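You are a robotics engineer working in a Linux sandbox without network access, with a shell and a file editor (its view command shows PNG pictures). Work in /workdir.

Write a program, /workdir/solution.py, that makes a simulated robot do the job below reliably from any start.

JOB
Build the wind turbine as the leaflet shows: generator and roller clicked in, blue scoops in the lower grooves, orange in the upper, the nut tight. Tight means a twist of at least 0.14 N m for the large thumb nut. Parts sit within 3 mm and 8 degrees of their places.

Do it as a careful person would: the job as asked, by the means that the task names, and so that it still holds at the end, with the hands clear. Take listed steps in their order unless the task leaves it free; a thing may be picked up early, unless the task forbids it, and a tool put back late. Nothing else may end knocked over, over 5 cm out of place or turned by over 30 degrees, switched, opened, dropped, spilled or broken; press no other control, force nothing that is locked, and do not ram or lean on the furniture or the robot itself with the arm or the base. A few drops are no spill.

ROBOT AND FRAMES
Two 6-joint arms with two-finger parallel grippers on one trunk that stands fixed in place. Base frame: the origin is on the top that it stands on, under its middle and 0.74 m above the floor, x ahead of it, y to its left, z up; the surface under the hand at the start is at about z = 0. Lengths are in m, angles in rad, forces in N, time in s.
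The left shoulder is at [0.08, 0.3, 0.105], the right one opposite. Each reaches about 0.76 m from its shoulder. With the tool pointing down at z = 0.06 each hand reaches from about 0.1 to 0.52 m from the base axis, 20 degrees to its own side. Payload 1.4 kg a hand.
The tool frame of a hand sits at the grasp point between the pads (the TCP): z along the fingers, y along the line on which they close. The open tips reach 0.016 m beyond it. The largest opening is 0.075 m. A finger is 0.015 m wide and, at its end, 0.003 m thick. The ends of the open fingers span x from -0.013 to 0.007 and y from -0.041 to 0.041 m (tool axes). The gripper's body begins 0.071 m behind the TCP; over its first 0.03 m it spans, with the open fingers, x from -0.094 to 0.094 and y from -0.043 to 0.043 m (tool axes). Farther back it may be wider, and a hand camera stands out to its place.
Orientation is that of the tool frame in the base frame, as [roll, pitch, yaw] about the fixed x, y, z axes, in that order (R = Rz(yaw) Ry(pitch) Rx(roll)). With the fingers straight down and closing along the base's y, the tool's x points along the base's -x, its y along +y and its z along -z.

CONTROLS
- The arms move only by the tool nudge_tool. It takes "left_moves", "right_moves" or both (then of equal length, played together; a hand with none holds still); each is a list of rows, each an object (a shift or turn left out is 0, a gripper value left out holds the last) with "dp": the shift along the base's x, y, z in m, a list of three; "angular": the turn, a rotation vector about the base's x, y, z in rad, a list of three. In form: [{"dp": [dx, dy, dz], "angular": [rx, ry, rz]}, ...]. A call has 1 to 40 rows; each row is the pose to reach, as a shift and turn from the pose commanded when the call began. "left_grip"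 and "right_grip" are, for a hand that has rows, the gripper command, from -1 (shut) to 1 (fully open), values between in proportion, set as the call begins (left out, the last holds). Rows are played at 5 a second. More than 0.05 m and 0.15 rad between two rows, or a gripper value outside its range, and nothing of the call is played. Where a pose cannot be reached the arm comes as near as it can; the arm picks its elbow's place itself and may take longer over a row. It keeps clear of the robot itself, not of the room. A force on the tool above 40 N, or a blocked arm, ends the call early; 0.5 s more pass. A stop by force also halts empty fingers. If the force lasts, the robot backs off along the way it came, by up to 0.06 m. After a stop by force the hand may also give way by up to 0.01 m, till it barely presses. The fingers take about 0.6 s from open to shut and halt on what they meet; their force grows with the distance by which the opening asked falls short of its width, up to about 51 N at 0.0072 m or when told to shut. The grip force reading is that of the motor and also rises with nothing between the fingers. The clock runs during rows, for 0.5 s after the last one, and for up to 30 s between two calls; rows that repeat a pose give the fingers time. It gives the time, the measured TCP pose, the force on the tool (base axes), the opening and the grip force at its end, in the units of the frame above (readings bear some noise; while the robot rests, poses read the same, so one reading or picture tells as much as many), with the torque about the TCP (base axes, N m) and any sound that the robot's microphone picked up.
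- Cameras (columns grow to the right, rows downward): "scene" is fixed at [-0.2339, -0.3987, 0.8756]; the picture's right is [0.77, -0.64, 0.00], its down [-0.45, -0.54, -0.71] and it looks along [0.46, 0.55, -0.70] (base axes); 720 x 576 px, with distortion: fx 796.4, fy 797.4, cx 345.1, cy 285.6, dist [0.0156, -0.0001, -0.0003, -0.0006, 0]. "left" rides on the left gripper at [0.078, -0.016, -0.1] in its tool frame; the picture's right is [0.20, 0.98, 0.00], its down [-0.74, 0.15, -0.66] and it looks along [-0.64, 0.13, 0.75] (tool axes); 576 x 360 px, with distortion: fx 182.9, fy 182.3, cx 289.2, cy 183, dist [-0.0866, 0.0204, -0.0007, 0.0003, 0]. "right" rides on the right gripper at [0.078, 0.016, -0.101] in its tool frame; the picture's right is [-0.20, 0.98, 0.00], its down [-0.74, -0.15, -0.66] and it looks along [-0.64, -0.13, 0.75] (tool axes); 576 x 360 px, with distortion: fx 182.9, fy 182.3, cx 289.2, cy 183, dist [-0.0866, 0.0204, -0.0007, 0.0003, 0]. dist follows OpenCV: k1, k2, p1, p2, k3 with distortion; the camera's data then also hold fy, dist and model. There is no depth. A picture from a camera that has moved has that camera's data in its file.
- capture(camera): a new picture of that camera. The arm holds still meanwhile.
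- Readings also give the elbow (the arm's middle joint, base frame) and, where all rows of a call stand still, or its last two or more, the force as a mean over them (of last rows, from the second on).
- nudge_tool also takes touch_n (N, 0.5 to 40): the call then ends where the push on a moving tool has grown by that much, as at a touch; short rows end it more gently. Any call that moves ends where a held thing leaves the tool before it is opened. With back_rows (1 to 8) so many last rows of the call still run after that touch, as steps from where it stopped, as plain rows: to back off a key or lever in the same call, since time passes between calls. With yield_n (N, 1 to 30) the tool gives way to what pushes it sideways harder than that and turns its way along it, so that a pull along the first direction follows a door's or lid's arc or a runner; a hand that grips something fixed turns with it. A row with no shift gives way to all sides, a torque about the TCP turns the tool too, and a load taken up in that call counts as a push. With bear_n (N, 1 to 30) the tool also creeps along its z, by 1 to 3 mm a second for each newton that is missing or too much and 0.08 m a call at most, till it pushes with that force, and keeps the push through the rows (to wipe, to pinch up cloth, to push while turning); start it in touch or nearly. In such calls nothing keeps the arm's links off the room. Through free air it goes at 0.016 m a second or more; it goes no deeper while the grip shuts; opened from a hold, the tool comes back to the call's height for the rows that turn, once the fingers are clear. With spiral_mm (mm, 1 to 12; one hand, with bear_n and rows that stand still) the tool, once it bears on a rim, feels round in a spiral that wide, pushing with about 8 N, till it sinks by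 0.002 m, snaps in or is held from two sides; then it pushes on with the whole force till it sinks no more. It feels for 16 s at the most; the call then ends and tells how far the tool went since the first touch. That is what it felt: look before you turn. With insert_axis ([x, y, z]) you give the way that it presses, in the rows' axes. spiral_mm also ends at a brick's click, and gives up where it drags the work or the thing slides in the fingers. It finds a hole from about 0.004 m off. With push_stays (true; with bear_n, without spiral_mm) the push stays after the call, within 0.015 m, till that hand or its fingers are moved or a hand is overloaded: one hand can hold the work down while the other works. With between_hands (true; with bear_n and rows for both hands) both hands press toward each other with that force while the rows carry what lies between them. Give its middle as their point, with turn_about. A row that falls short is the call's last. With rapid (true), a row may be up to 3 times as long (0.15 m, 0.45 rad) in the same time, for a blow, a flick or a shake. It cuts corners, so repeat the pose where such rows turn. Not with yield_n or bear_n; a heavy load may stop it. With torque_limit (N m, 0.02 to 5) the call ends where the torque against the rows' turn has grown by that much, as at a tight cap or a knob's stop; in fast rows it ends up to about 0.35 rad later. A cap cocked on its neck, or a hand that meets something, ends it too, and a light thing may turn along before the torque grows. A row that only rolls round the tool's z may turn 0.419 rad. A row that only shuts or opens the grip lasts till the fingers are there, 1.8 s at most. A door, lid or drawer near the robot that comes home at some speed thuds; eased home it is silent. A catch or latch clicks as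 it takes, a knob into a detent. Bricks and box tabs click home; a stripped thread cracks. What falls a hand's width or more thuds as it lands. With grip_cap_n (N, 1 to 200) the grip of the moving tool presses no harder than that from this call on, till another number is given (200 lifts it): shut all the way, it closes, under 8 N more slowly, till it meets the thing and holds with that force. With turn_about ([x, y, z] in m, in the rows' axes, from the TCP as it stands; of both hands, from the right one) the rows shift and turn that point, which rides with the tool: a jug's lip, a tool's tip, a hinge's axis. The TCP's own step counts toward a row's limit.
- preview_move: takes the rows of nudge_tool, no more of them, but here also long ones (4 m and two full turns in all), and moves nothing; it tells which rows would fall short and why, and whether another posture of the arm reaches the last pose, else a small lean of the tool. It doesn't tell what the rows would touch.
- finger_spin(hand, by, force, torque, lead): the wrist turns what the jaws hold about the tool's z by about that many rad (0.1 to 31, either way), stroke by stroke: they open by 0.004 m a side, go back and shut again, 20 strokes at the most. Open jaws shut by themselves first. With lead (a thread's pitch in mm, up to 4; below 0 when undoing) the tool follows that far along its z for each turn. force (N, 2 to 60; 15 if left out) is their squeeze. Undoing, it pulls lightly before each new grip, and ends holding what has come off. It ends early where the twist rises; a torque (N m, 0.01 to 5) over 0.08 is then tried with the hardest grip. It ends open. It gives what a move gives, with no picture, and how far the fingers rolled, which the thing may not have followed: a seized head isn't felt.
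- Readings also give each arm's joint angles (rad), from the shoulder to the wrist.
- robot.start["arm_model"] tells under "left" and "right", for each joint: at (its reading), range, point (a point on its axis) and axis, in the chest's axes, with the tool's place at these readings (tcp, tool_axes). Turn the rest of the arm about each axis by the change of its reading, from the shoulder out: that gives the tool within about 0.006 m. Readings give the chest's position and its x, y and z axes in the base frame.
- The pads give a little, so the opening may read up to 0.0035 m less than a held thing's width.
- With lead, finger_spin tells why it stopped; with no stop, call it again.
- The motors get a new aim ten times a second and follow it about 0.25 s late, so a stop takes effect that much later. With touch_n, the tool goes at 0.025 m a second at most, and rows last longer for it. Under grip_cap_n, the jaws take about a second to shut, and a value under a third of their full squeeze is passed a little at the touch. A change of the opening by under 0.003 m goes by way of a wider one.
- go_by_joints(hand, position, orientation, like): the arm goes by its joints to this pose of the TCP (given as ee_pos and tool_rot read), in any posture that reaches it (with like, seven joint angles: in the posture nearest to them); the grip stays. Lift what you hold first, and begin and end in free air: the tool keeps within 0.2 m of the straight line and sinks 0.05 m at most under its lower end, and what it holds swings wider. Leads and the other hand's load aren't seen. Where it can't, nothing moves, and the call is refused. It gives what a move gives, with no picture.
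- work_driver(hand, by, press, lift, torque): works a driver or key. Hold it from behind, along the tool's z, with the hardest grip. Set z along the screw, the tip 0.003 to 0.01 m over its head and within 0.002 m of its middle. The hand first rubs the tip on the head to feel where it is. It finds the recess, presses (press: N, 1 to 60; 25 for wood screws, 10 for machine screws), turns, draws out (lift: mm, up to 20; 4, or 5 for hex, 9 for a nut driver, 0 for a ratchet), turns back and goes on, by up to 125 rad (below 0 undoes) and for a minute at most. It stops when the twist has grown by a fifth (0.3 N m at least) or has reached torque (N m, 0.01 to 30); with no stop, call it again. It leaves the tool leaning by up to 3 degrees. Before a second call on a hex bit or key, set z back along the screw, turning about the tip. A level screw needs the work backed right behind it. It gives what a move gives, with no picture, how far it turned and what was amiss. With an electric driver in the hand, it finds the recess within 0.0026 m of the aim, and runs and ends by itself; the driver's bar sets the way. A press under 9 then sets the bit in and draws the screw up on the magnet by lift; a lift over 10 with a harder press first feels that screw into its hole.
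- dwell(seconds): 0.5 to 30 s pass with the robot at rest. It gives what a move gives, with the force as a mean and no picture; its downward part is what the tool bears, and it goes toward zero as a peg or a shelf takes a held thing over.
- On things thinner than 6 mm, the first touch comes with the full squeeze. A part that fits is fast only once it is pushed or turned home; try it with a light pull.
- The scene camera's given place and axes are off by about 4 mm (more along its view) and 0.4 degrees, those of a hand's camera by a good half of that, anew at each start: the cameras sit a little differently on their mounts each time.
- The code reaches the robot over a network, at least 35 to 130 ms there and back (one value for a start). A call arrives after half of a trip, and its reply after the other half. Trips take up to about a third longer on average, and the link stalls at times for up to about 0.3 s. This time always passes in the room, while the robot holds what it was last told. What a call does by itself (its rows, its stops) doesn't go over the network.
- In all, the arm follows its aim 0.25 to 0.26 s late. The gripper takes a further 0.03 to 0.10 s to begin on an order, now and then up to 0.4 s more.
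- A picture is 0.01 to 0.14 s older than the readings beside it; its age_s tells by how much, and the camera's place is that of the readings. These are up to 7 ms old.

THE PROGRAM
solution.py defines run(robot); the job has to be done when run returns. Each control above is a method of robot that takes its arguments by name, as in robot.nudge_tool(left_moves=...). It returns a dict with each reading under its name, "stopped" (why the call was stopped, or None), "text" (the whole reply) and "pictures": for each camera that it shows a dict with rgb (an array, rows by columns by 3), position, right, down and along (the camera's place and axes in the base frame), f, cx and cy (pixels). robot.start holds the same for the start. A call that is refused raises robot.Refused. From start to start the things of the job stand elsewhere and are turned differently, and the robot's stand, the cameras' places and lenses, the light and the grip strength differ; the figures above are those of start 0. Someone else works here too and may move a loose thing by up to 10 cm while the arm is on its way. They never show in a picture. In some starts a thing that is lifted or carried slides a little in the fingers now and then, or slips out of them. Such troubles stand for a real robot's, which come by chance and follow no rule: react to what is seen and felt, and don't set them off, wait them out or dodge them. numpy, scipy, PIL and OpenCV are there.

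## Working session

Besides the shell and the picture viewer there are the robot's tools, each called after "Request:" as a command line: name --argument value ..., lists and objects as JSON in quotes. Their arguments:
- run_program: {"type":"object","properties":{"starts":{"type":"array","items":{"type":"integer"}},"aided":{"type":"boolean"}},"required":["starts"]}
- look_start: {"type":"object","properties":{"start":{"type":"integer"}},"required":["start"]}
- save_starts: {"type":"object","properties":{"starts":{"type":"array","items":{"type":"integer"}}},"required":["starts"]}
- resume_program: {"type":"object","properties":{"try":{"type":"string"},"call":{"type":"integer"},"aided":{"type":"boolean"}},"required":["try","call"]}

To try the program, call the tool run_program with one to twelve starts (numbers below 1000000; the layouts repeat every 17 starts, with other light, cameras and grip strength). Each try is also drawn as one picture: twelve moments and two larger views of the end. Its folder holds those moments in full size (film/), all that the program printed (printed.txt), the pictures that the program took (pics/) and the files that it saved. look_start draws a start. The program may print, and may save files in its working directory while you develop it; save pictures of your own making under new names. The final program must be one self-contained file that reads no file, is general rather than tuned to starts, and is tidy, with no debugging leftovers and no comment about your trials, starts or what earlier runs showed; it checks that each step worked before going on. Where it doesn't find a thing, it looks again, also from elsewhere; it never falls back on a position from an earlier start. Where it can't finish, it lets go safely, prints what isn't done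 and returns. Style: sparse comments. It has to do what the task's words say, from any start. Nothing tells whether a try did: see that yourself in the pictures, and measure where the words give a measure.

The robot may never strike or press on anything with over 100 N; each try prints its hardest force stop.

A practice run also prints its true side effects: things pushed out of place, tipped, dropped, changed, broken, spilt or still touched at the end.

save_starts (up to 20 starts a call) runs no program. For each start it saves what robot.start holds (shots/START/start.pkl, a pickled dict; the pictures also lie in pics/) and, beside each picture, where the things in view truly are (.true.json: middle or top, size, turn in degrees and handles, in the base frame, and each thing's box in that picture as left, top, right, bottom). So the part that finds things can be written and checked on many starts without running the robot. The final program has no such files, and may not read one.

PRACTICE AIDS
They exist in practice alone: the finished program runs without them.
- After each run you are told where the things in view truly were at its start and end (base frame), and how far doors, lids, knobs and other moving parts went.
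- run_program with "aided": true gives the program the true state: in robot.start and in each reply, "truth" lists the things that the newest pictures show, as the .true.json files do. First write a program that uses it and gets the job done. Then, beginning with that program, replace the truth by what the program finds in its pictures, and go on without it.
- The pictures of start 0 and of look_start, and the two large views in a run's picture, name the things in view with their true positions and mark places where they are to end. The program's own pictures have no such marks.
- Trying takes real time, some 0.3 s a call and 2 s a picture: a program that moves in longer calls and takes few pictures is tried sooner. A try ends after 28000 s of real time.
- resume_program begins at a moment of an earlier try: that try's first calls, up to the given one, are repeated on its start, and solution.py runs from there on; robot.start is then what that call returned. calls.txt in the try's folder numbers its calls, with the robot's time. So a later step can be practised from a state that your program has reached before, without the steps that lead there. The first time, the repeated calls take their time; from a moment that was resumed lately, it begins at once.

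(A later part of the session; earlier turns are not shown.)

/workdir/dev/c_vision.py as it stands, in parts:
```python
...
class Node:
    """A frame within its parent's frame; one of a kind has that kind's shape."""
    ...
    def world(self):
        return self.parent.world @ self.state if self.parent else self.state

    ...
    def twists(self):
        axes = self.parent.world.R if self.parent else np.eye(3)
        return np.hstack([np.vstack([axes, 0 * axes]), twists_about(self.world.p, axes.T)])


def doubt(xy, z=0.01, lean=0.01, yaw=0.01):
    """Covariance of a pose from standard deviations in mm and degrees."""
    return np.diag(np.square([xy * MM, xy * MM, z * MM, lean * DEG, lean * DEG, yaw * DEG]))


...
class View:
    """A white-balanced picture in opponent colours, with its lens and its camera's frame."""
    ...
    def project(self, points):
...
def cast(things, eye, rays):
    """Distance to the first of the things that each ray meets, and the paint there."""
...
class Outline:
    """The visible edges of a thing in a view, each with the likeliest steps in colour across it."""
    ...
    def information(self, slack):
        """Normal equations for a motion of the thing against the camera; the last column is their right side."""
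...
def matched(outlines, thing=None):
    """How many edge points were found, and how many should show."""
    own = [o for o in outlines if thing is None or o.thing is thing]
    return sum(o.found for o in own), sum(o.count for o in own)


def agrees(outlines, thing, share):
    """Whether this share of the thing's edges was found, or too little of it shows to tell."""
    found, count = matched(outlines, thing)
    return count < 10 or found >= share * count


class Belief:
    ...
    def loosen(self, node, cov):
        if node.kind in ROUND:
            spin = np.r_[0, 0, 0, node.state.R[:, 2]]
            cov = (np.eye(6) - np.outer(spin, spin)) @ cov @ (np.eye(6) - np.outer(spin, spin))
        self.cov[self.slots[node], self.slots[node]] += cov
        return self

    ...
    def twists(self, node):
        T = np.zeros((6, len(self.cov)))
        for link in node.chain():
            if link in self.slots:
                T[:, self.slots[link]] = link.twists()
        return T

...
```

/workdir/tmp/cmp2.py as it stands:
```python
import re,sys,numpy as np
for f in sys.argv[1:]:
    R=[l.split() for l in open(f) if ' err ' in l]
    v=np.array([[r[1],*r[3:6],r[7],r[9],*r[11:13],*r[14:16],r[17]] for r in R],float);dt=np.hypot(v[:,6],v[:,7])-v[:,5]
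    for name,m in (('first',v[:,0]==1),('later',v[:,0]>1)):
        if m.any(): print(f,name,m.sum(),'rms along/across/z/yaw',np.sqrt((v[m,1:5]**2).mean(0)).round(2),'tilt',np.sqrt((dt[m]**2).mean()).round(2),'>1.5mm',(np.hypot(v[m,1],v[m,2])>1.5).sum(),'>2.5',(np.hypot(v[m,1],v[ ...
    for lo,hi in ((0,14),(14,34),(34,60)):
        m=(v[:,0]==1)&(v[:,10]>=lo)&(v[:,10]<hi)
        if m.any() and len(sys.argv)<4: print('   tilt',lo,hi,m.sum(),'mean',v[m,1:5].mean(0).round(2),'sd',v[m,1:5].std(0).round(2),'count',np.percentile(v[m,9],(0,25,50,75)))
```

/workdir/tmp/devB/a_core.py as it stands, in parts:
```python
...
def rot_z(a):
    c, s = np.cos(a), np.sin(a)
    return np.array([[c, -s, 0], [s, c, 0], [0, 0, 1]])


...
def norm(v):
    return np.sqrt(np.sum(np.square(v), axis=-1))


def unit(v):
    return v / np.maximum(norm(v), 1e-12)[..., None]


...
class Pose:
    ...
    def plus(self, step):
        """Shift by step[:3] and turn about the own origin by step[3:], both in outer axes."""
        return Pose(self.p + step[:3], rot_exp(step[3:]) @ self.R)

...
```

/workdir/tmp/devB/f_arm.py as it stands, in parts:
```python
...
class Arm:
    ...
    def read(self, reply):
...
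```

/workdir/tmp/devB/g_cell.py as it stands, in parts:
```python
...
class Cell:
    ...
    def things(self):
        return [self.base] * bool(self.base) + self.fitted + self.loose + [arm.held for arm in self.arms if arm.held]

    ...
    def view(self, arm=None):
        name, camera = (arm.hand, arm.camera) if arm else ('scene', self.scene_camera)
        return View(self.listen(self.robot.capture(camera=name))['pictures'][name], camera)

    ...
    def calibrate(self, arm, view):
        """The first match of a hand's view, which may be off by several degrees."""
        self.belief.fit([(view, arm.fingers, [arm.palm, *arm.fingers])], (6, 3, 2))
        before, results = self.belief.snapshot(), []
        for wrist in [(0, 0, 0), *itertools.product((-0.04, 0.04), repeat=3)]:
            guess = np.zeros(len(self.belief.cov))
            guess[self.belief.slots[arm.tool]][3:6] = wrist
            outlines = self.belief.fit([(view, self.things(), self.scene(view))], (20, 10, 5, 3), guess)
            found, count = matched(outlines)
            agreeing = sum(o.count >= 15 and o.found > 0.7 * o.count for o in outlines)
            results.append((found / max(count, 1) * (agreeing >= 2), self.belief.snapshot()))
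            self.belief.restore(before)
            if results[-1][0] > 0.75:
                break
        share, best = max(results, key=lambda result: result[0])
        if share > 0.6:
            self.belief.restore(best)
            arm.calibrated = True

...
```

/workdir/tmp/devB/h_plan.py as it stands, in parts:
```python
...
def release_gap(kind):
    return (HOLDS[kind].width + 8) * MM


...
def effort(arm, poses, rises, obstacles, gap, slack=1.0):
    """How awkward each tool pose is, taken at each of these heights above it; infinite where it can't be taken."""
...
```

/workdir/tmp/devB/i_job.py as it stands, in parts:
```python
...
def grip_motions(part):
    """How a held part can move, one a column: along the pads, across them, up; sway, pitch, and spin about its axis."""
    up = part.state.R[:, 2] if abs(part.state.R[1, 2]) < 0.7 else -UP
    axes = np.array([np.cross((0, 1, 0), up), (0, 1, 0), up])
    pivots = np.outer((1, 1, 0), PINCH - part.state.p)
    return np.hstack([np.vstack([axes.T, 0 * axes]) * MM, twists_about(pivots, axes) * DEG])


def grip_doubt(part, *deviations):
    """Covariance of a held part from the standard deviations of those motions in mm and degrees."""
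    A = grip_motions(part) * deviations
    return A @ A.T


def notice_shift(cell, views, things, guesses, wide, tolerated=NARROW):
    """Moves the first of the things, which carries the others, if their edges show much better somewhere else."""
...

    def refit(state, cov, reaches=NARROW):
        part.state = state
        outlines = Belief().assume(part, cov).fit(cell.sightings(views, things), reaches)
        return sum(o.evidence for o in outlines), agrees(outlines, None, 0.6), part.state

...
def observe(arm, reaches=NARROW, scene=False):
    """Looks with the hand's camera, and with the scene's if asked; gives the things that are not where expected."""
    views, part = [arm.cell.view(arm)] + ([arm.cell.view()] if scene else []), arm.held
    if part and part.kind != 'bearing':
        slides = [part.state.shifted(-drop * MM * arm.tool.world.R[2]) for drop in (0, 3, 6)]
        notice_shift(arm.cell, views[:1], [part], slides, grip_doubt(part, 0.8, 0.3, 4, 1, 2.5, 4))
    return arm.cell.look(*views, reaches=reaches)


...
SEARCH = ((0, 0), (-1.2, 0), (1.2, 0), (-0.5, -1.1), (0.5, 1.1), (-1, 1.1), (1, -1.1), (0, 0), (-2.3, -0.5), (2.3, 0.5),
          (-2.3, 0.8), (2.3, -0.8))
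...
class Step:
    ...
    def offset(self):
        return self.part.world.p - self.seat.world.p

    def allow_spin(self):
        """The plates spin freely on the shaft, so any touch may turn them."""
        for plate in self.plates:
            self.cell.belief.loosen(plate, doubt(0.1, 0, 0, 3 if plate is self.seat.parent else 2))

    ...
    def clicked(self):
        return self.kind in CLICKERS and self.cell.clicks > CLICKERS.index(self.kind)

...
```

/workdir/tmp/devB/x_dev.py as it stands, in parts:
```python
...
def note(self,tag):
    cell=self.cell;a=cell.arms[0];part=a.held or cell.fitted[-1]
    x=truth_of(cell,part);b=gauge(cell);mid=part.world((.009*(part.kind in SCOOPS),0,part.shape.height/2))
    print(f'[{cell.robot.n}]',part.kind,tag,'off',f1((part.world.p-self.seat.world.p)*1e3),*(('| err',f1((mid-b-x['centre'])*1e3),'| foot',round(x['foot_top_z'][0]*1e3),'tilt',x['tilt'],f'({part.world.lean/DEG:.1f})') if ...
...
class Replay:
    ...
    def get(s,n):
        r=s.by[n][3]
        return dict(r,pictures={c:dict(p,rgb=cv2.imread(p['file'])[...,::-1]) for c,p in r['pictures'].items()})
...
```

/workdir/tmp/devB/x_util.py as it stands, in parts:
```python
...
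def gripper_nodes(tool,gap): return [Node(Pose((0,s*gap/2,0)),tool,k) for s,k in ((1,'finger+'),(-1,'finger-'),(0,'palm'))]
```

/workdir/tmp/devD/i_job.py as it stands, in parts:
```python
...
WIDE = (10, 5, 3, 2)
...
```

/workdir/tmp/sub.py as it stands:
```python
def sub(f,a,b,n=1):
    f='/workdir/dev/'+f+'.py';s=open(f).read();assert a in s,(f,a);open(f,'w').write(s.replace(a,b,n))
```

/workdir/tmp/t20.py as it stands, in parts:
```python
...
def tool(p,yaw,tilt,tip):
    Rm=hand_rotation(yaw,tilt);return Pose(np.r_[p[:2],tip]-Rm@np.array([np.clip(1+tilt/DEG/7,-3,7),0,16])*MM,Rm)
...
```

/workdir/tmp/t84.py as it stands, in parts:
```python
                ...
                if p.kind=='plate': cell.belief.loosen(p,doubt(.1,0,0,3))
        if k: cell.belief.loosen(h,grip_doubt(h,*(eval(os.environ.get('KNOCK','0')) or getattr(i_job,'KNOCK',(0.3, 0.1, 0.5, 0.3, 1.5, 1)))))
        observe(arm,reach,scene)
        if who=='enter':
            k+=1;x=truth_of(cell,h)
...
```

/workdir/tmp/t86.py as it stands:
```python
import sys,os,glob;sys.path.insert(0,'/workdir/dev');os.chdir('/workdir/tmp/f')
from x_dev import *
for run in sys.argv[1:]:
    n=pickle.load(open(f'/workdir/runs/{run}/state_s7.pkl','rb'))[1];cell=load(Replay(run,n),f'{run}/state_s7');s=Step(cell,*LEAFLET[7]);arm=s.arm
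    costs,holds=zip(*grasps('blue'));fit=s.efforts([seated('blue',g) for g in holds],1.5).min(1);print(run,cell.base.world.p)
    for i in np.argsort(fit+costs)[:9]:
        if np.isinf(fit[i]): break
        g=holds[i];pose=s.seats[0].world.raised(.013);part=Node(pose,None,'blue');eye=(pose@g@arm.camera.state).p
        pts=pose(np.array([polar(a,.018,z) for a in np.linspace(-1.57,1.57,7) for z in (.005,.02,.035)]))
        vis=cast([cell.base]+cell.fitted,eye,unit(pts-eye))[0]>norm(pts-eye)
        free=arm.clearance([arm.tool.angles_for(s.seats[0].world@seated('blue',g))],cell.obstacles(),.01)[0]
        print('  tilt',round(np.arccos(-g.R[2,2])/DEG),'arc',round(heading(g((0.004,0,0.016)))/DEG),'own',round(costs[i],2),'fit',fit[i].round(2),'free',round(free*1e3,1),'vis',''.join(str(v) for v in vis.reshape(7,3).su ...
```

```bash
cd /workdir && python3 - <<'E'
s=open('tmp/t86.py').read()
s=s.replace("for run in sys.argv[1:]:","import h_plan\nHOLDS['blue']=HOLDS['blue']._replace(tilts=(30,7,4,40,20,0))\nfor run in sys.argv[1:]:")
s=s.replace("        print('  tilt'","""        tool=Node(pose@g);cam=Node(arm.camera.state,tool);part=Node(g.inv(),tool,'blue');view=View(cell.robot.start['pictures']['left'],cam)
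        o=Outline(view,part,cell.fixtures+cell.things()+[part]+gripper_nodes(tool,.004),2);o.strength[:]=1;o.steps[:]=np.sum(view.project(part.world(o.points))*o.across,1)[:,None]
        T=part.twists();H=T.T@o.information(1)[:,:6]@T;P=grip_doubt(part,1.2,.5,1.3,1.5,1.3,5);C=np.linalg.solve(np.eye(6)+P@H,P)
        Q=np.kron(np.eye(2),rot_z(-tool.world.yaw)@tool.world.R);sd=np.sqrt(np.diag(Q@C@Q.T))/np.repeat([MM,DEG],3)
        print(o.count,sd,'  tilt'""")
open('tmp/t86.py','w').write(s)
E
python3 tmp/t86.py 063_start185 063_start183 063_start190 063_start187
```

```text
063_start185 [ 0.35  0.28 -0.  ]
27 [0.89 0.42 0.96 0.41 0.86 5.  ]   tilt 7 arc 18 own 0.3 fit 1.63 free 7.2 vis 0333310
26 [0.89 0.42 1.1  0.44 0.89 5.  ]   tilt 4 arc 20 own 0.6 fit 1.34 free 11.1 vis 0333310
50 [0.65 0.34 0.99 0.28 0.47 1.07]   tilt 4 arc 5 own 0.67 fit 1.48 free 8.7 vis 3333330
71 [0.82 0.31 0.91 0.24 0.44 0.31]   tilt 4 arc 35 own 0.67 fit 1.67 free 8.3 vis 3300200
50 [0.66 0.34 0.95 0.28 0.47 1.02]   tilt 7 arc 3 own 0.37 fit 2.22 free 4.5 vis 3333330
53 [0.6  0.34 1.04 0.26 0.45 1.08]   tilt 0 arc 8 own 1.57 fit 1.4 free 14.3 vis 3333330
72 [0.84 0.31 0.86 0.24 0.43 0.31]   tilt 7 arc 33 own 0.37 fit 2.61 free 4.0 vis 3300200
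26 [0.86 0.43 1.06 0.45 0.81 5.  ]   tilt 0 arc 23 own 1.5 fit 1.48 free 12.9 vis 0333320
62 [0.57 0.3  0.87 0.26 0.31 0.44]   tilt 4 arc -10 own 0.87 fit 2.21 free 4.8 vis 3333331
063_start183 [ 0.34  0.17 -0.  ]
27 [0.85 0.4  0.93 0.42 0.77 5.  ]   tilt 7 arc 18 own 0.3 fit 1.92 free 7.5 vis 0333310
27 [0.83 0.41 0.97 0.42 0.77 5.  ]   tilt 4 arc 20 own 0.6 fit 1.86 free 11.4 vis 0333310
56 [0.67 0.31 1.06 0.27 0.37 0.36]   tilt 4 arc 5 own 0.67 fit 1.98 free 8.4 vis 3333331
64 [0.76 0.32 0.85 0.23 0.49 0.94]   tilt 4 arc 35 own 0.67 fit 2.28 free 8.6 vis 3303200
57 [0.67 0.31 0.96 0.27 0.37 0.35]   tilt 7 arc 3 own 0.37 fit 2.6 free 4.2 vis 3333331
65 [0.75 0.32 0.8  0.23 0.47 0.83]   tilt 7 arc 33 own 0.37 fit 2.91 free 4.4 vis 3303200
60 [0.56 0.3  0.89 0.27 0.31 0.46]   tilt 4 arc -10 own 0.87 fit 2.72 free 4.5 vis 3333331
62 [0.81 0.35 0.86 0.25 0.55 0.42]   tilt 4 arc 50 own 0.87 fit 3.03 free 5.6 vis 3332001
64 [0.71 0.33 0.86 0.25 0.37 0.39]   tilt 0 arc 53 own 1.77 fit 2.84 free 8.4 vis 3333001
063_start190 [ 0.3   0.02 -0.  ]
26 [0.89 0.43 0.98 0.42 0.86 5.  ]   tilt 7 arc 18 own 0.3 fit 1.88 free 7.6 vis 0333310
50 [0.64 0.34 0.97 0.27 0.47 1.03]   tilt 7 arc 3 own 0.37 fit 2.27 free 6.1 vis 3333330
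25 [0.9  0.43 1.02 0.44 0.84 5.  ]   tilt 4 arc 20 own 0.6 fit 2.09 free 11.7 vis 0333310
50 [0.62 0.34 0.95 0.28 0.48 1.15]   tilt 4 arc 5 own 0.67 fit 2.17 free 10.2 vis 3333330
64 [0.84 0.32 0.89 0.29 0.57 0.31]   tilt 7 arc 33 own 0.37 fit 2.52 free 4.5 vis 3300200
51 [0.88 0.43 0.94 0.34 0.9  0.31]   tilt 4 arc 35 own 0.67 fit 2.35 free 8.8 vis 3300001
55 [0.6  0.31 0.96 0.28 0.34 0.46]   tilt 4 arc -10 own 0.87 fit 2.68 free 6.3 vis 3333331
64 [0.7  0.34 0.75 0.25 0.38 0.48]   tilt 4 arc 50 own 0.87 fit 2.88 free 5.8 vis 3333001
70 [0.52 0.29 0.9  0.21 0.29 0.62]   tilt 0 arc -22 own 2.12 fit 2.59 free 8.0 vis 3333333
063_start187 [0.35 0.13 0.  ]
26 [0.87 0.42 0.97 0.41 0.85 5.  ]   tilt 7 arc 18 own 0.3 fit 2.07 free 7.3 vis 0333310
26 [0.85 0.42 1.   0.42 0.85 5.  ]   tilt 4 arc 20 own 0.6 fit 2.0 free 11.1 vis 0333310
50 [0.61 0.33 1.   0.27 0.45 1.05]   tilt 4 arc 5 own 0.67 fit 2.09 free 8.3 vis 3333330
50 [0.69 0.33 1.02 0.27 0.47 1.19]   tilt 7 arc 3 own 0.37 fit 2.72 free 4.1 vis 3333330
69 [0.83 0.3  0.92 0.24 0.49 0.3 ]   tilt 4 arc 35 own 0.67 fit 2.44 free 8.4 vis 3301200
69 [0.77 0.3  0.79 0.23 0.42 0.33]   tilt 7 arc 33 own 0.37 fit 3.21 free 4.2 vis 3303200
61 [0.56 0.3  0.87 0.26 0.31 0.44]   tilt 4 arc -10 own 0.87 fit 2.85 free 4.4 vis 3333331
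63 [0.74 0.33 0.81 0.25 0.36 0.41]   tilt 4 arc 50 own 0.87 fit 3.24 free 5.4 vis 3333001
65 [0.71 0.33 0.84 0.25 0.36 0.39]   tilt 0 arc 53 own 1.77 fit 2.68 free 8.4 vis 3333001
```

```bash
cd /workdir && PYTHONPATH=tmp python3 - <<'E'
from sub import sub
sub('h_plan',"(30, 7, 40, 20, 0), (50, 60)","(30, 4, 40, 20, 8, 0), (50, 60)")
sub('i_job',"""        return effort(self.arm, poses, rises, obstacles, release_gap(self.kind), slack).reshape(len(holds), -1)
""","""        costs = effort(self.arm, poses, rises, obstacles, release_gap(self.kind), slack).reshape(len(holds), -1)
        return costs + [[self.kind in SCOOPS and self.hides_ends(seat, grasp) for seat in self.seats] for grasp in holds]

    def hides_ends(self, seat, grasp):
        \"\"\"Whether the hand's camera would see neither end of a scoop at this seat.\"\"\"
        eye = (seat.world @ grasp)(self.arm.camera.state.p)
        sight = seat.world(np.array([(0, 18, 35), (0, -18, 35)]) * MM) - eye
        return np.all(cast(self.plates, eye, unit(sight))[0] < norm(sight))
""")
sub('i_job',"grip_doubt(arm.held, 0.3, 0.1, 0.5, 0.3, 1.5, 1))","grip_doubt(arm.held, 0.1, 0.15, 0.2, 0.4, 0.4, 1))")
sub('c_vision',"/ (1 + (self.miss / 0.8) ** 4))\n","/ (1 + (self.miss / 0.8) ** 4))\n")
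E
sed -i "s/(0.3, 0.1, 0.5, 0.3, 1.5, 1)/(0.1, 0.15, 0.2, 0.4, 0.4, 1)/" tmp/t84.py; grep -n "evidence" dev/*.py
python3 - <<'E'
s=open('/workdir/tmp/t84.py').read()
s=s.replace("        observe(arm,reach,scene)\n","""        if who=='enter' and not k and os.environ.get('JOLT'): h.state=h.state.plus(grip_motions(h)@(rng.uniform(-1,1,6)*eval(os.environ['JOLT'])+(0,0,eval(os.environ['JOLT'])[2]*.8,0,0,0)))
        observe(arm,reach,scene)
""")
open('/workdir/tmp/t84.py','w').write(s)
E
bash tmp/mk.sh devG; python3 - <<'E'
p='/workdir/tmp/devG/i_job.py';s=open(p).read()
s=s.replace("def refit(state, cov, reaches=NARROW):","def refit(state, cov, reaches=WIDE):")
s=s.replace("return sum(o.evidence for o in outlines), agrees","found, count = matched(outlines)\n        return sum(o.evidence for o in outlines) * found / max(count, 1), agrees")
s=s.replace("grip_doubt(part, 0.8, 0.3, 4, 1, 2.5, 4)","grip_doubt(part, 0.8, 0.3, 4, 2.5, 2.5, 5)")
open(p,'w').write(s)
E
(JOLT='(1,.3,3,7,5,7)' K=1 python3 tmp/t84.py '*063' > tmp/K1.txt 2>&1 & JOLT='(1,.3,3,7,5,7)' K=1 DEV=/workdir/tmp/devG python3 tmp/t84.py '*063' > tmp/K2.txt 2>&1; wait); python3 tmp/cmp2.py tmp/K[12].txt
```

```text
dev/c_vision.py:174:        self.evidence = np.sum(np.minimum(self.contrast[rows, pick], 0.3) / (1 + (self.miss / 0.8) ** 4))
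dev/i_job.py:27:        return sum(o.evidence for o in outlines), agrees(outlines, None, 0.6), part.state
dev/i_job.py:30:    evidence, fits, state = max((refit(guess, wide) for guess in guesses), key=lambda result: result[0])
dev/i_job.py:32:    shifted = fits and evidence > 1.3 * least + 1
dev/i_job.py:34:        debug('slid', part.kind, round(least, 1), round(evidence, 1), state.minus(before) / np.repeat([MM, DEG], 3))
tmp/K1.txt first 72 rms along/across/z/yaw [1.38 0.87 1.82 3.54] tilt 2.53 >1.5mm 27 >2.5 8 odd 9 share 0.895 slid 51
   tilt 0 14 19 mean [0.51 0.17 0.53 1.44] sd [1.22 1.04 2.46 3.28] count [ 0.  24.5 29.  30. ]
   tilt 14 34 34 mean [-0.06  0.02  0.34 -1.44] sd [1.21 0.87 1.63 3.78] count [ 0.   29.25 56.   73.25]
   tilt 34 60 19 mean [ 1.16  0.07  0.67 -0.37] sd [1.23 0.63 0.9  2.28] count [ 0.  57.5 76.  97. ]
tmp/K2.txt first 72 rms along/across/z/yaw [1.3  0.62 1.6  2.89] tilt 1.89 >1.5mm 23 >2.5 5 odd 2 share 0.911 slid 61
   tilt 0 14 19 mean [ 0.35  0.27 -0.58  0.91] sd [1.01 0.43 1.98 3.59] count [24.  25.5 29.  31.5]
   tilt 14 34 35 mean [ 0.15  0.11 -0.06 -0.37] sd [1.37 0.72 1.67 3.06] count [ 0. 30. 56. 70.]
   tilt 34 60 18 mean [ 0.93 -0.06  0.39  0.03] sd [0.99 0.46 0.35 0.72] count [56.   58.25 78.5  99.  ]
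```

```bash
cd /workdir && grep -c hides_ends dev/i_job.py && PYTHONPATH=tmp python3 - <<'E'
from sub import sub
sub('i_job',"def notice_shift(cell, views, things, guesses, wide, tolerated=NARROW):","def notice_shift(cell, views, things, guesses, wide, tolerated=NARROW, sought=WIDE):")
sub('i_job',"def refit(state, cov, reaches=NARROW):","def refit(state, cov, reaches):")
sub('i_job',"        return sum(o.evidence for o in outlines), agrees(outlines, None, 0.6), part.state\n","""        found, count = matched(outlines)
        return sum(o.evidence for o in outlines) * found / max(count, 1), agrees(outlines, None, 0.6), part.state
""")
sub('i_job',"refit(guess, wide) for guess","refit(guess, wide, sought) for guess")
sub('i_job',"grip_doubt(part, 0.8, 0.3, 4, 1, 2.5, 4))","grip_doubt(part, 0.8, 0.3, 4, sway, 2.5, 5))")
sub('i_job',"        notice_shift(arm.cell, views[:1]","        sway = 2.5 if part.kind in SCOOPS else 1\n        notice_shift(arm.cell, views[:1]")
sub('i_job',"doubt(0.01, yaw=8), tolerated=(2,))","doubt(0.01, yaw=8), tolerated=(2,), sought=NARROW)")
sub('i_job',"""        for along, across in SEARCH:
""","""        for count, (along, across) in enumerate(SEARCH):
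""")
sub('i_job',"""            observe(arm)
            if self.offset()[2] < self.depth + 4.5""","""            if self.part in observe(arm, scene=count > 0) and self.kind in SCOOPS:
                break
            if self.offset()[2] < self.depth + 4.5""")
sub('i_job',"""            if self.offset()[2] < self.depth - 0.6 * dip or self.clicked():
                return
""","""            if self.offset()[2] < self.depth - 0.6 * dip and not self.beside_groove() or self.clicked():
                return
""")
sub('i_job',"""    def enter(self):
""","""    def beside_groove(self):
        \"\"\"Whether a scoop that has gone down is seen to stand on the plate instead of in its groove.\"\"\"
        if self.kind not in SCOOPS:
            return False
        self.allow_knock()
        observe(self.arm)
        note(self, 'seen')
        return norm(self.offset()[:2]) > 3.5 * MM

    def enter(self):
""")
sub('i_job',"""            self.cell.belief.loosen(arm.held, grip_doubt(arm.held, 0.1, 0.15, 0.2, 0.4, 0.4, 1))
            self.allow_spin()
""","""            self.allow_knock()
""")
sub('i_job',"""    def has_spun(self""","""    def allow_knock(self):
        self.cell.belief.loosen(self.part, grip_doubt(self.part, 0.1, 0.15, 0.2, 0.4, 0.4, 1))
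        self.allow_spin()

    def has_spun(self""")
E
(K=12 python3 tmp/t84.py 'blue' > tmp/K1.txt 2>&1 & python3 tmp/t84.py 'orange' > tmp/K2.txt 2>&1; wait); cat tmp/K1.txt tmp/K2.txt > tmp/K3.txt; python3 tmp/cmp2.py tmp/K3.txt; awk 'NF>19 || ($2==1 && $4^2+$5^2>2.2)' tmp/K3.txt | cut -c1-130
```

```text
2
tmp/K3.txt first 137 rms along/across/z/yaw [0.79 0.43 0.54 0.87] tilt 1.12 >1.5mm 6 >2.5 1 odd 0 share 0.924 slid 3
tmp/K3.txt later 53 rms along/across/z/yaw [1.6  0.5  0.83 3.16] tilt 1.42 >1.5mm 19 >2.5 7 odd 0 share 0.921 slid 25
   tilt 0 14 38 mean [-0.04  0.17 -0.    0.18] sd [0.5  0.36 0.42 0.54] count [25. 27. 29. 30.]
   tilt 14 34 60 mean [-0.07  0.04  0.07 -0.3 ] sd [0.48 0.4  0.59 0.75] count [15.   47.25 57.   67.5 ]
   tilt 34 60 39 mean [ 0.45 -0.17  0.16  0.72] sd [1.18 0.46 0.52 0.89] count [ 52.  60.  84. 100.]
blue_043_start107_348 1 err -1.5 -0.5 -1 yaw 1.5 tilt 3 lean -0.2 -0.9 found 22 28 grasp 7 20 
blue_050_start154_366 5 err -2.9 0.2 -0.2 yaw -9.7 tilt 3 lean -0.6 -1.1 found 24 27 grasp 7 29 s
blue_050_start154_366 6 err -3.4 0.5 0.2 yaw -9.7 tilt 3 lean -0.4 -0.8 found 21 24 grasp 7 30 s
blue_050_start154_366 7 err -3.4 0.2 -0.1 yaw -9.8 tilt 3 lean 0.2 -1.3 found 21 25 grasp 7 30 s
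blue_050_start154_366 8 err -3.4 0.1 -0.2 yaw -9.7 tilt 3 lean -0.4 -1.1 found 22 25 grasp 7 29 s
blue_050_start154_366 9 err -3.3 0.3 0.3 yaw -9.5 tilt 2 lean 0.5 -1.2 found 22 26 grasp 7 30 s
blue_063_start185_339 1 err 2.1 0.7 0.6 yaw 0.5 tilt 2 lean -0.8 -0.7 found 84 85 grasp 42 -41 s
blue_063_start185_339 2 err 1.7 0.7 0.5 yaw -0.3 tilt 1 lean -0.3 0.1 found 85 87 grasp 42 -41 s
blue_063_start185_339 3 err 1.8 0.5 0.6 yaw -0.5 tilt 2 lean 0.2 -0.6 found 86 87 grasp 42 -42 s
blue_063_start185_443 2 err 0.3 0.7 -1.9 yaw 0.1 tilt 1 lean -0.8 -2.1 found 21 25 grasp 10 19 s
blue_063_start185_443 3 err 0.3 0.8 -1.4 yaw -0.4 tilt 1 lean -1.6 -1.8 found 23 28 grasp 10 19 s
blue_063_start185_443 4 err -0.7 0.8 -1.5 yaw 0.2 tilt 1 lean -1.6 -1.8 found 23 26 grasp 9 19 s
blue_063_start185_443 5 err 0.5 1 -1.2 yaw 0.4 tilt 1 lean -2.3 -2 found 21 24 grasp 11 18 s
blue_063_start185_443 6 err 0.3 0.4 -0.8 yaw 0.2 tilt 1 lean -1.6 -1.9 found 20 25 grasp 10 18 s
blue_063_start185_443 7 err 0.1 1 -1 yaw 0.8 tilt 2 lean -2.7 -2.1 found 23 26 grasp 11 18 s
blue_063_start185_443 8 err 0.5 1.2 -0.9 yaw 0.9 tilt 2 lean -2.8 -2.2 found 21 26 grasp 11 18 s
blue_063_start185_443 9 err 0.2 0.3 -0.8 yaw 0.7 tilt 2 lean -2.6 -2.1 found 22 27 grasp 10 18 s
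blue_063_start185_443 10 err 0.1 0.9 -1.2 yaw -0.0 tilt 4 lean -3.3 -2.5 found 19 26 grasp 10 19 s
blue_063_start185_443 11 err -0.4 0.6 -0.8 yaw 2.0 tilt 6 lean -5.7 -2.9 found 21 28 grasp 10 17 s
blue_063_start185_443 12 err 0 0.6 -0.8 yaw 2.0 tilt 5 lean -3.8 -2.8 found 25 30 grasp 10 17 s
blue_063_start187_265 1 err 2.4 -0.2 0.3 yaw -0.1 tilt 1 lean -0.1 0.3 found 101 106 grasp 40 -15 
blue_063_start187_316 1 err 1.1 -1.2 -0.2 yaw -0.0 tilt 1 lean -0.1 -0.3 found 93 97 grasp 40 -38 
blue_063_start189_374 1 err 6.1 0.4 -1.6 yaw 2.9 tilt 1 lean -12.1 -2.1 found 123 129 grasp 52 -3 s
blue_064_start209_0 1 err -1.1 -1 -0.8 yaw 2.7 tilt 4 lean 4.1 0.8 found 101 110 grasp 38 -11 
blue_064_start209_0 3 err 1.1 -0.8 -0.1 yaw 0.4 tilt 10 lean 1.1 8.7 found 90 90 grasp 47 -4 s
orange_046_start139_655 2 err 0.7 0.2 -0 yaw -0.2 tilt 2 lean -0.8 -1.5 found 57 57 grasp 42 -40 s
orange_046_start139_655 3 err 0.4 -0.2 -0.2 yaw -0.4 tilt 2 lean 2 -0.7 found 50 52 grasp 42 -39 s
orange_046_start139_655 4 err -0.1 0.4 -0.7 yaw -0.4 tilt 1 lean 0.7 -0.5 found 53 54 grasp 43 -39 s
orange_046_start139_655 5 err 1.3 0.2 0 yaw -0.4 tilt 0 lean -0.6 -0.3 found 50 50 grasp 44 -38 s
orange_046_start139_655 6 err 1.7 -0.1 0.8 yaw -0.7 tilt 1 lean 0 -0.5 found 50 50 grasp 44 -38 s
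orange_046_start139_655 7 err 1 -0.3 -0.4 yaw -0.3 tilt 1 lean 0.5 -0.5 found 54 54 grasp 44 -38 s
orange_063_start187_466 1 err 0.4 -0.7 -0.6 yaw 0.4 tilt 1 lean 1.5 -0.3 found 84 85 grasp 29 -46 s
orange_063_start190_636 1 err 1.6 -0.9 0.5 yaw 0.6 tilt 1 lean -0.1 -0.5 found 63 76 grasp 41 -31 
```

```bash
cd /workdir && ls && wc -l dev/*.py && sed -n 1,330p dev/i_job.py
```

```text
build.py
dev
dev_029
dev_035
dev_036
dev_037
dev_041
dev_042
dev_043
dev_044
dev_046
dev_050
dev_052
dev_063
dev_064
dev_old
pics
runs
shots
solution.py
start0
stub.py
stub_drop.py
stub_multi.py
tmp
   170 dev/a_core.py
   227 dev/b_shapes.py
   279 dev/c_vision.py
    96 dev/d_body.py
   197 dev/e_find.py
   269 dev/f_arm.py
   230 dev/g_cell.py
   211 dev/h_plan.py
   531 dev/i_job.py
    29 dev/x_ba.py
   141 dev/x_dev.py
    56 dev/x_fake.py
    34 dev/x_probe.py
     8 dev/x_sheet.py
    47 dev/x_util.py
  2525 total
from h_plan import *


# ---------------------------------------------------------- handling parts

def grip_motions(part):
    """How a held part can move, one a column: along the pads, across them, up; sway, pitch, and spin about its axis."""
    up = part.state.R[:, 2] if abs(part.state.R[1, 2]) < 0.7 else -UP
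    axes = np.array([np.cross((0, 1, 0), up), (0, 1, 0), up])
    pivots = np.outer((1, 1, 0), PINCH - part.state.p)
    return np.hstack([np.vstack([axes.T, 0 * axes]) * MM, twists_about(pivots, axes) * DEG])


def grip_doubt(part, *deviations):
    """Covariance of a held part from the standard deviations of those motions in mm and degrees."""
    A = grip_motions(part) * deviations
    return A @ A.T


def notice_shift(cell, views, things, guesses, wide, tolerated=NARROW, sought=WIDE):
    """Moves the first of the things, which carries the others, if their edges show much better somewhere else."""
    part, before, belief = things[0], things[0].state, cell.belief

    def refit(state, cov, reaches):
        part.state = state
        outlines = Belief().assume(part, cov).fit(cell.sightings(views, things), reaches)
        found, count = matched(outlines)
        return sum(o.evidence for o in outlines) * found / max(count, 1), agrees(outlines, None, 0.6), part.state

    least = refit(before, belief.cov[belief.slots[part], belief.slots[part]] + wide / 100, tolerated)[0]
    evidence, fits, state = max((refit(guess, wide, sought) for guess in guesses), key=lambda result: result[0])
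    part.state = before
    shifted = fits and evidence > 1.3 * least + 1
    if shifted:
        debug('slid', part.kind, round(least, 1), round(evidence, 1), state.minus(before) / np.repeat([MM, DEG], 3))
        part.state = state
        belief.loosen(part, wide)
    return shifted


def observe(arm, reaches=NARROW, scene=False):
    """Looks with the hand's camera, and with the scene's if asked; gives the things that are not where expected."""
    views, part = [arm.cell.view(arm)] + ([arm.cell.view()] if scene else []), arm.held
    if part and part.kind != 'bearing':
        slides = [part.state.shifted(-drop * MM * arm.tool.world.R[2]) for drop in (0, 3, 6)]
        sway = 2.5 if part.kind in SCOOPS else 1
        notice_shift(arm.cell, views[:1], [part], slides, grip_doubt(part, 0.8, 0.3, 4, sway, 2.5, 5))
    return arm.cell.look(*views, reaches=reaches)


def take_over(arm, part, grasp):
    """The pads centre the part and line it up with themselves; along them it stays where it stood."""
    cell, motions = arm.cell, grip_motions(Node(grasp.inv()))
    keep = motions @ np.diag([0.5 if part.kind in SCOOPS else 1, 0, 1, 0, 1, 1]) @ np.linalg.inv(motions)
    cell.belief.attach(part, arm.tool, keep)
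    part.state = seated(part.kind, grasp).inv().plus(keep @ part.state.minus(grasp.inv()))
    deviations = (1.2, 0.5, 1.3, 1.5, 1.3, 5) if part.kind in SCOOPS else (0.8, 0.4, 0.7, 1, 1, 3)
    cell.belief.loosen(part, grip_doubt(part, *deviations))
    cell.loose.remove(part)
    arm.held, arm.held_gap = part, arm.gap


def between_pads(arm, kind):
    return max(HOLDS[kind].width - 3.5, 1.3) < arm.gap / MM < HOLDS[kind].width + 4.5


def pick(arm, part, grasp):
    cell, planned, name = arm.cell, part.world, held_as(part, grasp)
    gap, hover = open_gap(name), (planned @ grasp).raised(hover_height(part.kind))
    if arm.gap > max(gap, 0.044):
        arm.grip(max(gap, 0.04))
    higher = [hover.raised(dz) for dz in np.arange(1, 6) * 0.01]
    arm.travel([hover, *itertools.takewhile(lambda pose: arm.can_take(pose, 8 * MM, gap), higher)][-1])
    arm.grip(gap)
    cell.belief.loosen(part, doubt(3, 0, 0, 15))
    observe(arm, WIDE, scene=True)
    moved = part.world.minus(planned)
    if part not in cell.loose or norm(moved[:3]) > 8 * MM or norm(moved[3:]) > 12 * DEG:
        raise Setback(f'the {part.kind} is not where it was')
    if not arm.would_go((part.world @ grasp).shifted(-4 * MM * unit(part.world.p))):
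        arm.shun()
        raise Setback(f'the {part.kind} is too near the robot for this grasp')
    arm.slide((part.world @ grasp).raised(hover_height(part.kind)), 0.05)
    arm.slide((part.world @ grasp).raised(6 * MM), 0.025)
    # From this low, the bearing's seal is seen too flatly to tell whether it is still there.
    there = part not in cell.update([cell.view(arm)])[1] or part.kind == 'bearing'
    if there:
        arm.sink(PINCH, (part.world @ grasp)(PINCH) + 0.6 * MM * UP)
        arm.play([arm.aim] * 6, 0, grip_cap_n=HOLDS[name].squeeze)
        debug('closed', (arm.tool.world.inv() @ part.world).minus(grasp.inv())[:3] / MM, 'gap', round(arm.gap / MM, 1))
    if not between_pads(arm, name):
        arm.grip(gap)
        arm.slide(hover, 0.04)
        observe(arm, WIDE, scene=True)
        arm.shun()
        raise Setback(f'the fingers missed the {part.kind}' if there else f'the {part.kind} is not where it was')
    take_over(arm, part, grasp)
    arm.opening = gap
    arm.lift(0.02, 0.04)
    observe(arm, WIDE)


def set_down(arm, poses=None):
    cell, part = arm.cell, arm.held
    if not poses:
        poses = standing(part.kind, free_spots(cell, part.kind, part))
        poses += [arm.stopover.raised(4 * MM)] if arm.stopover else []
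    costs, turn = table_efforts(arm, part, poses, [part.state.inv()])
    if np.isinf(costs.min(initial=np.inf)):
        raise Setback(f'there is no room to put down the {part.kind}')
    pose = poses[costs.argmin()] @ turns(part.kind)[turn[costs.argmin(), 0]]
    arm.travel(pose.raised(0.02) @ part.state.inv())
    observe(arm, scene=True)
    arm.slide(pose.raised(6 * MM) @ part.state.inv(), 0.02)
    arm.sink(part.state.p, pose.p - 4 * MM * UP, 4 * MM, press=2)
    part.state, part.parent, arm.held = part.world if lies(part) else on_table(part.world), None, None
    cell.loose.append(part)
    cell.belief.assume(part, leeway(part, 3, 10))
    arm.grip(arm.opening)
    arm.lift(hover_height(part.kind) + 0.01)
    if lies(part):
        cell.lose(part)
    observe(arm)


def fetch(cell, kind, holds, later_costs):
    """Gets a part of this kind into the building hand, held so that it can be fitted."""
    builder, helper = cell.arms
    for _ in range(4):
        cell.search(kind)
        plan = plan_fetch(cell, kind, holds, later_costs)
        if np.isinf(plan.cost):
            plan = plan_clearing(cell, plan.part)
        if np.isinf(plan.cost):
            cell.lose(plan.part)
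            raise Setback(f'there is no way to grasp the {kind}')
        debug('plan', plan.part.kind, round(plan.cost, 1), plan.arm.hand, (plan.part.world.p[:2] / MM).round(), 'tilt', round(np.arccos(-plan.grasp.R[2, 2]) / DEG), 'arc', round(heading(plan.grasp((0.004, 0, 0.016))) / DEG), 'spot', plan.spot and (plan.spot.p / MM).round())
        cell.make_way_for(plan.arm)
        if plan.arm is helper and helper.surveys < 2:
            cell.survey(helper, lambda: helper.surveys >= 2)
            continue
        plan.arm.stopover = plan.spot
        try:
            pick(plan.arm, plan.part, plan.grasp)
        except cell.robot.Refused:
            plan.arm.shun()
            raise
        if plan.spot is None:
            return
        set_down(plan.arm, [plan.spot])
    raise Setback(f'the {kind} could not be brought within reach')


# ---------------------------------------------------------------- building

SOCKET, SHAFT_TOP, THREAD_TOP, PITCH = (0.035, 0, 0), 0.198, 0.192, 0.00125
IDLE_TWIST, TIGHT_TWIST, PLATE_PLAY = 0.1, 0.33, 3.5 * DEG
# The leaflet's steps: kind, and height of the part's foot (mm).
LEAFLET = (('generator', 16), ('roller', 42), ('bearing', 37), ('wheel', 45), ('plate', 58), *[('blue', 61)] * 3,
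           ('plate', 114), *[('orange', 117)] * 3, ('disc', 170), ('nut', 184))
# Where a part is tried next if it comes down on the rim: along the pads and across them (mm).
SEARCH = ((0, 0), (-1.2, 0), (1.2, 0), (-0.5, -1.1), (0.5, 1.1), (-1, 1.1), (1, -1.1), (0, 0), (-2.3, -0.5), (2.3, 0.5),
          (-2.3, 0.8), (2.3, -0.8))
CLICKERS, SLIDERS = ('generator', 'roller'), ('bearing', 'wheel')


def due_yaw(plates_below):
    """The first plate lines up with the base; the second is turned against it by half the way between two grooves."""
    return (wrap(plates_below[-1].state.yaw, THIRDS[1]) + THIRDS[1]) / 2 if plates_below else 0.0


class Step:
    """Fits one part."""

    def __init__(self, cell, kind, height):
        self.cell, self.arm, self.kind = cell, cell.arms[0], kind
        self.seat = self.part = self.grasp = None
        self.tried = self.threaded = self.tight = False
        self.plates = [part for part in cell.fitted if part.kind == 'plate']
        if kind in SCOOPS:
            seats, self.depth = [Node(turn @ GROOVE, self.plates[-1]) for turn in turns('plate')], GROOVE_DEPTH
            self.seats = [s for s in seats if all(norm(s.world.p - part.world.p) > 0.01 for part in cell.fitted)]
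            return
        parent, pose = cell.base, upright(height * MM * UP, due_yaw(self.plates))
        self.depth = SHAFT_TOP - height * MM
        if kind == 'generator':
            pose, self.depth = pose.shifted(SOCKET), 5 * MM
        elif kind == 'roller':
            parent, pose, self.depth = cell.fitted[0], pose.raised(-LEAFLET[0][1] * MM), 9 * MM
        self.seats = [Node(pose @ turn, parent) for turn in turns(kind)]

    def efforts(self, holds, slack=0.5):
        """The effort of fitting with each grasp (rows) at each seat (columns)."""
        rises = (self.depth - 0.07 if self.kind in SLIDERS else 0, self.depth + 0.012)
        poses = [seat.world @ grasp for grasp in holds for seat in self.seats]
        obstacles = [thing for thing in self.cell.obstacles() if thing is not self.part]
        costs = effort(self.arm, poses, rises, obstacles, release_gap(self.kind), slack).reshape(len(holds), -1)
        return costs + [[self.kind in SCOOPS and self.hides_ends(seat, grasp) for seat in self.seats] for grasp in holds]

    def hides_ends(self, seat, grasp):
        """Whether the hand's camera would see neither end of a scoop at this seat."""
        eye = (seat.world @ grasp)(self.arm.camera.state.p)
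        sight = seat.world(np.array([(0, 18, 35), (0, -18, 35)]) * MM) - eye
        return np.all(cast(self.plates, eye, unit(sight))[0] < norm(sight))

    def over(self, height):
        """The tool's pose that holds the part this high over its seat."""
        return self.seat.world.raised(height) @ (self.arm.held.state.inv() if self.arm.held else self.grasp)

    def offset(self):
        return self.part.world.p - self.seat.world.p

    def allow_spin(self):
        """The plates spin freely on the shaft, so any touch may turn them."""
        for plate in self.plates:
            self.cell.belief.loosen(plate, doubt(0.1, 0, 0, 3 if plate is self.seat.parent else 2))

    def allow_knock(self):
        self.cell.belief.loosen(self.part, grip_doubt(self.part, 0.1, 0.15, 0.2, 0.4, 0.4, 1))
        self.allow_spin()

    def has_spun(self, plate, views):
        guesses = [plate.state @ upright((0, 0, 0), yaw) for yaw in np.arange(-60, 60, 10) * DEG]
        tier = [plate] + [part for part in self.cell.fitted if part.parent is plate]
        return notice_shift(self.cell, views, tier, guesses, doubt(0.01, yaw=8), tolerated=(2,), sought=NARROW)

    def approach(self):
        """Carries the part to the easiest of its seats; a scoop stops a little outside the rotor."""
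        arm = self.arm
        (costs,) = self.efforts([arm.held.state.inv()])
        if np.isinf(costs.min()):
            raise Setback(f'the {self.kind} sits badly in the fingers')
        self.seat = self.seats[sweep(costs)[0] if self.kind == 'nut' else costs.argmin()]
        pose = self.over(self.depth + 0.012)
        aside = pose.shifted(0.012 * unit((self.seat.world.p - self.cell.base.world.p) * (1, 1, 0)))
        arm.travel(aside if self.kind in SCOOPS and arm.can_take(aside, 2 * MM) else pose)
        self.allow_spin()
        observe(arm, (8, 4, 2), scene=True)

    def beside_groove(self):
        """Whether a scoop that has gone down is seen to stand on the plate instead of in its groove."""
        if self.kind not in SCOOPS:
            return False
        self.allow_knock()
        observe(self.arm)
        note(self, 'seen')
        return norm(self.offset()[:2]) > 3.5 * MM

    def enter(self):
        """Brings the part past the rim of its seat, feeling round if it comes down on it."""
        arm = self.arm
        dip = SHAFT_TOP - THREAD_TOP if self.kind == 'nut' else min(self.depth, 8 * MM)
        for count, (along, across) in enumerate(SEARCH):
            shift = rot_z(arm.tool.world.yaw) @ (along, across, 0) * MM
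            arm.slide(self.over(self.depth + 7 * MM).shifted(shift), 0.02)
            if self.part in observe(arm, scene=count > 0) and self.kind in SCOOPS:
                break
            if self.offset()[2] < self.depth + 4.5 * MM or arm.held.world.lean > 1.5 * DEG:
                arm.slide(self.over(self.depth + 7 * MM).shifted(shift), 0.02)
            note(self, 'lined')
            arm.sink(arm.held.state.p, self.seat.world.p + shift + (self.depth - dip - 2 * MM) * UP, dip + 2 * MM)
            note(self, 'entered')
            if self.offset()[2] < self.depth - 0.6 * dip and not self.beside_groove() or self.clicked():
                return
            arm.lift(6 * MM, 0.02)
            self.allow_knock()
        raise Setback(f'the {self.kind} did not go in')

    def lower(self):
        """Down the shaft as far as the hand can go."""
        arm = self.arm
        if self.kind in SLIDERS:
            heights = np.linspace(self.depth - 8 * MM, 0, 60)
            free = arm.clearance([arm.tool.angles_for(self.over(h)) for h in heights], [self.cell.base], 0.06)
            arm.slide(self.over(heights[np.argmax(np.r_[free[1:], 0] < 8 * MM)]), 0.04)
        else:
            arm.slide(self.over(min(6 * MM, self.offset()[2])), 0.04)
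            arm.sink(arm.held.state.p, self.seat.world.p, self.depth, press=14)
        note(self, 'lowered')

    def misturn(self):
        return wrap(due_yaw(self.plates[:-1]) - self.plates[-1].state.yaw, THIRDS[1])

    def true_up(self):
        """Turns the plate back to its place by the scoop that stands in it."""
        plate, off = self.plates[-1], self.misturn()
        steps = int(abs(off) / PLATE_PLAY)
        for _ in range(steps):
            before, plate.state = plate.state, plate.state @ upright((0, 0, 0), off / steps)
            if not self.arm.can_take(self.over(MM), 1.5 * MM, release_gap(self.kind)):
                plate.state = before
                break
            self.arm.slide(self.over(MM), 0.01)
            note(self, 'trued')

    def bring_in(self):
        self.approach()
        if self.kind in SCOOPS and self.has_spun(self.plates[-1], [self.cell.view(self.arm)]):
            self.approach()
        self.enter()
        with contextlib.suppress(Setback):
            if self.kind == 'nut':
                self.arm.play(self.stroke(self.part.state.inv()))
            elif self.kind in SCOOPS:
                self.true_up()
            elif self.kind not in CLICKERS:
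                self.threaded = True
                self.lower()

    def place(self):
        """Fetches the part and leaves it in its seat. One that won't go in is put down, to be taken anew."""
        cell, arm = self.cell, self.arm
        if not arm.held:
            costs, holds = zip(*grasps(self.kind))
            fitting = self.efforts([seated(self.kind, grasp) for grasp in holds], 1.5).min(1)
            fetch(cell, self.kind, holds, costs + fitting)
        self.part, self.threaded = arm.held, False
        try:
            self.bring_in()
        except Slipped:
            # A part that slips out right over its seat mostly drops into it; the next look tells.
            if norm(self.offset()[:2]) > 0.012:
                raise
        except Setback:
            arm.shun()
            set_down(arm)
            raise
        dropped, rest = not arm.held, THREAD_TOP - self.seat.state.p[2] if self.kind == 'nut' else 0
        self.part.state, self.part.parent, arm.held = self.seat.state.raised(rest), self.seat.parent, None
        cell.fitted.append(self.part)
```

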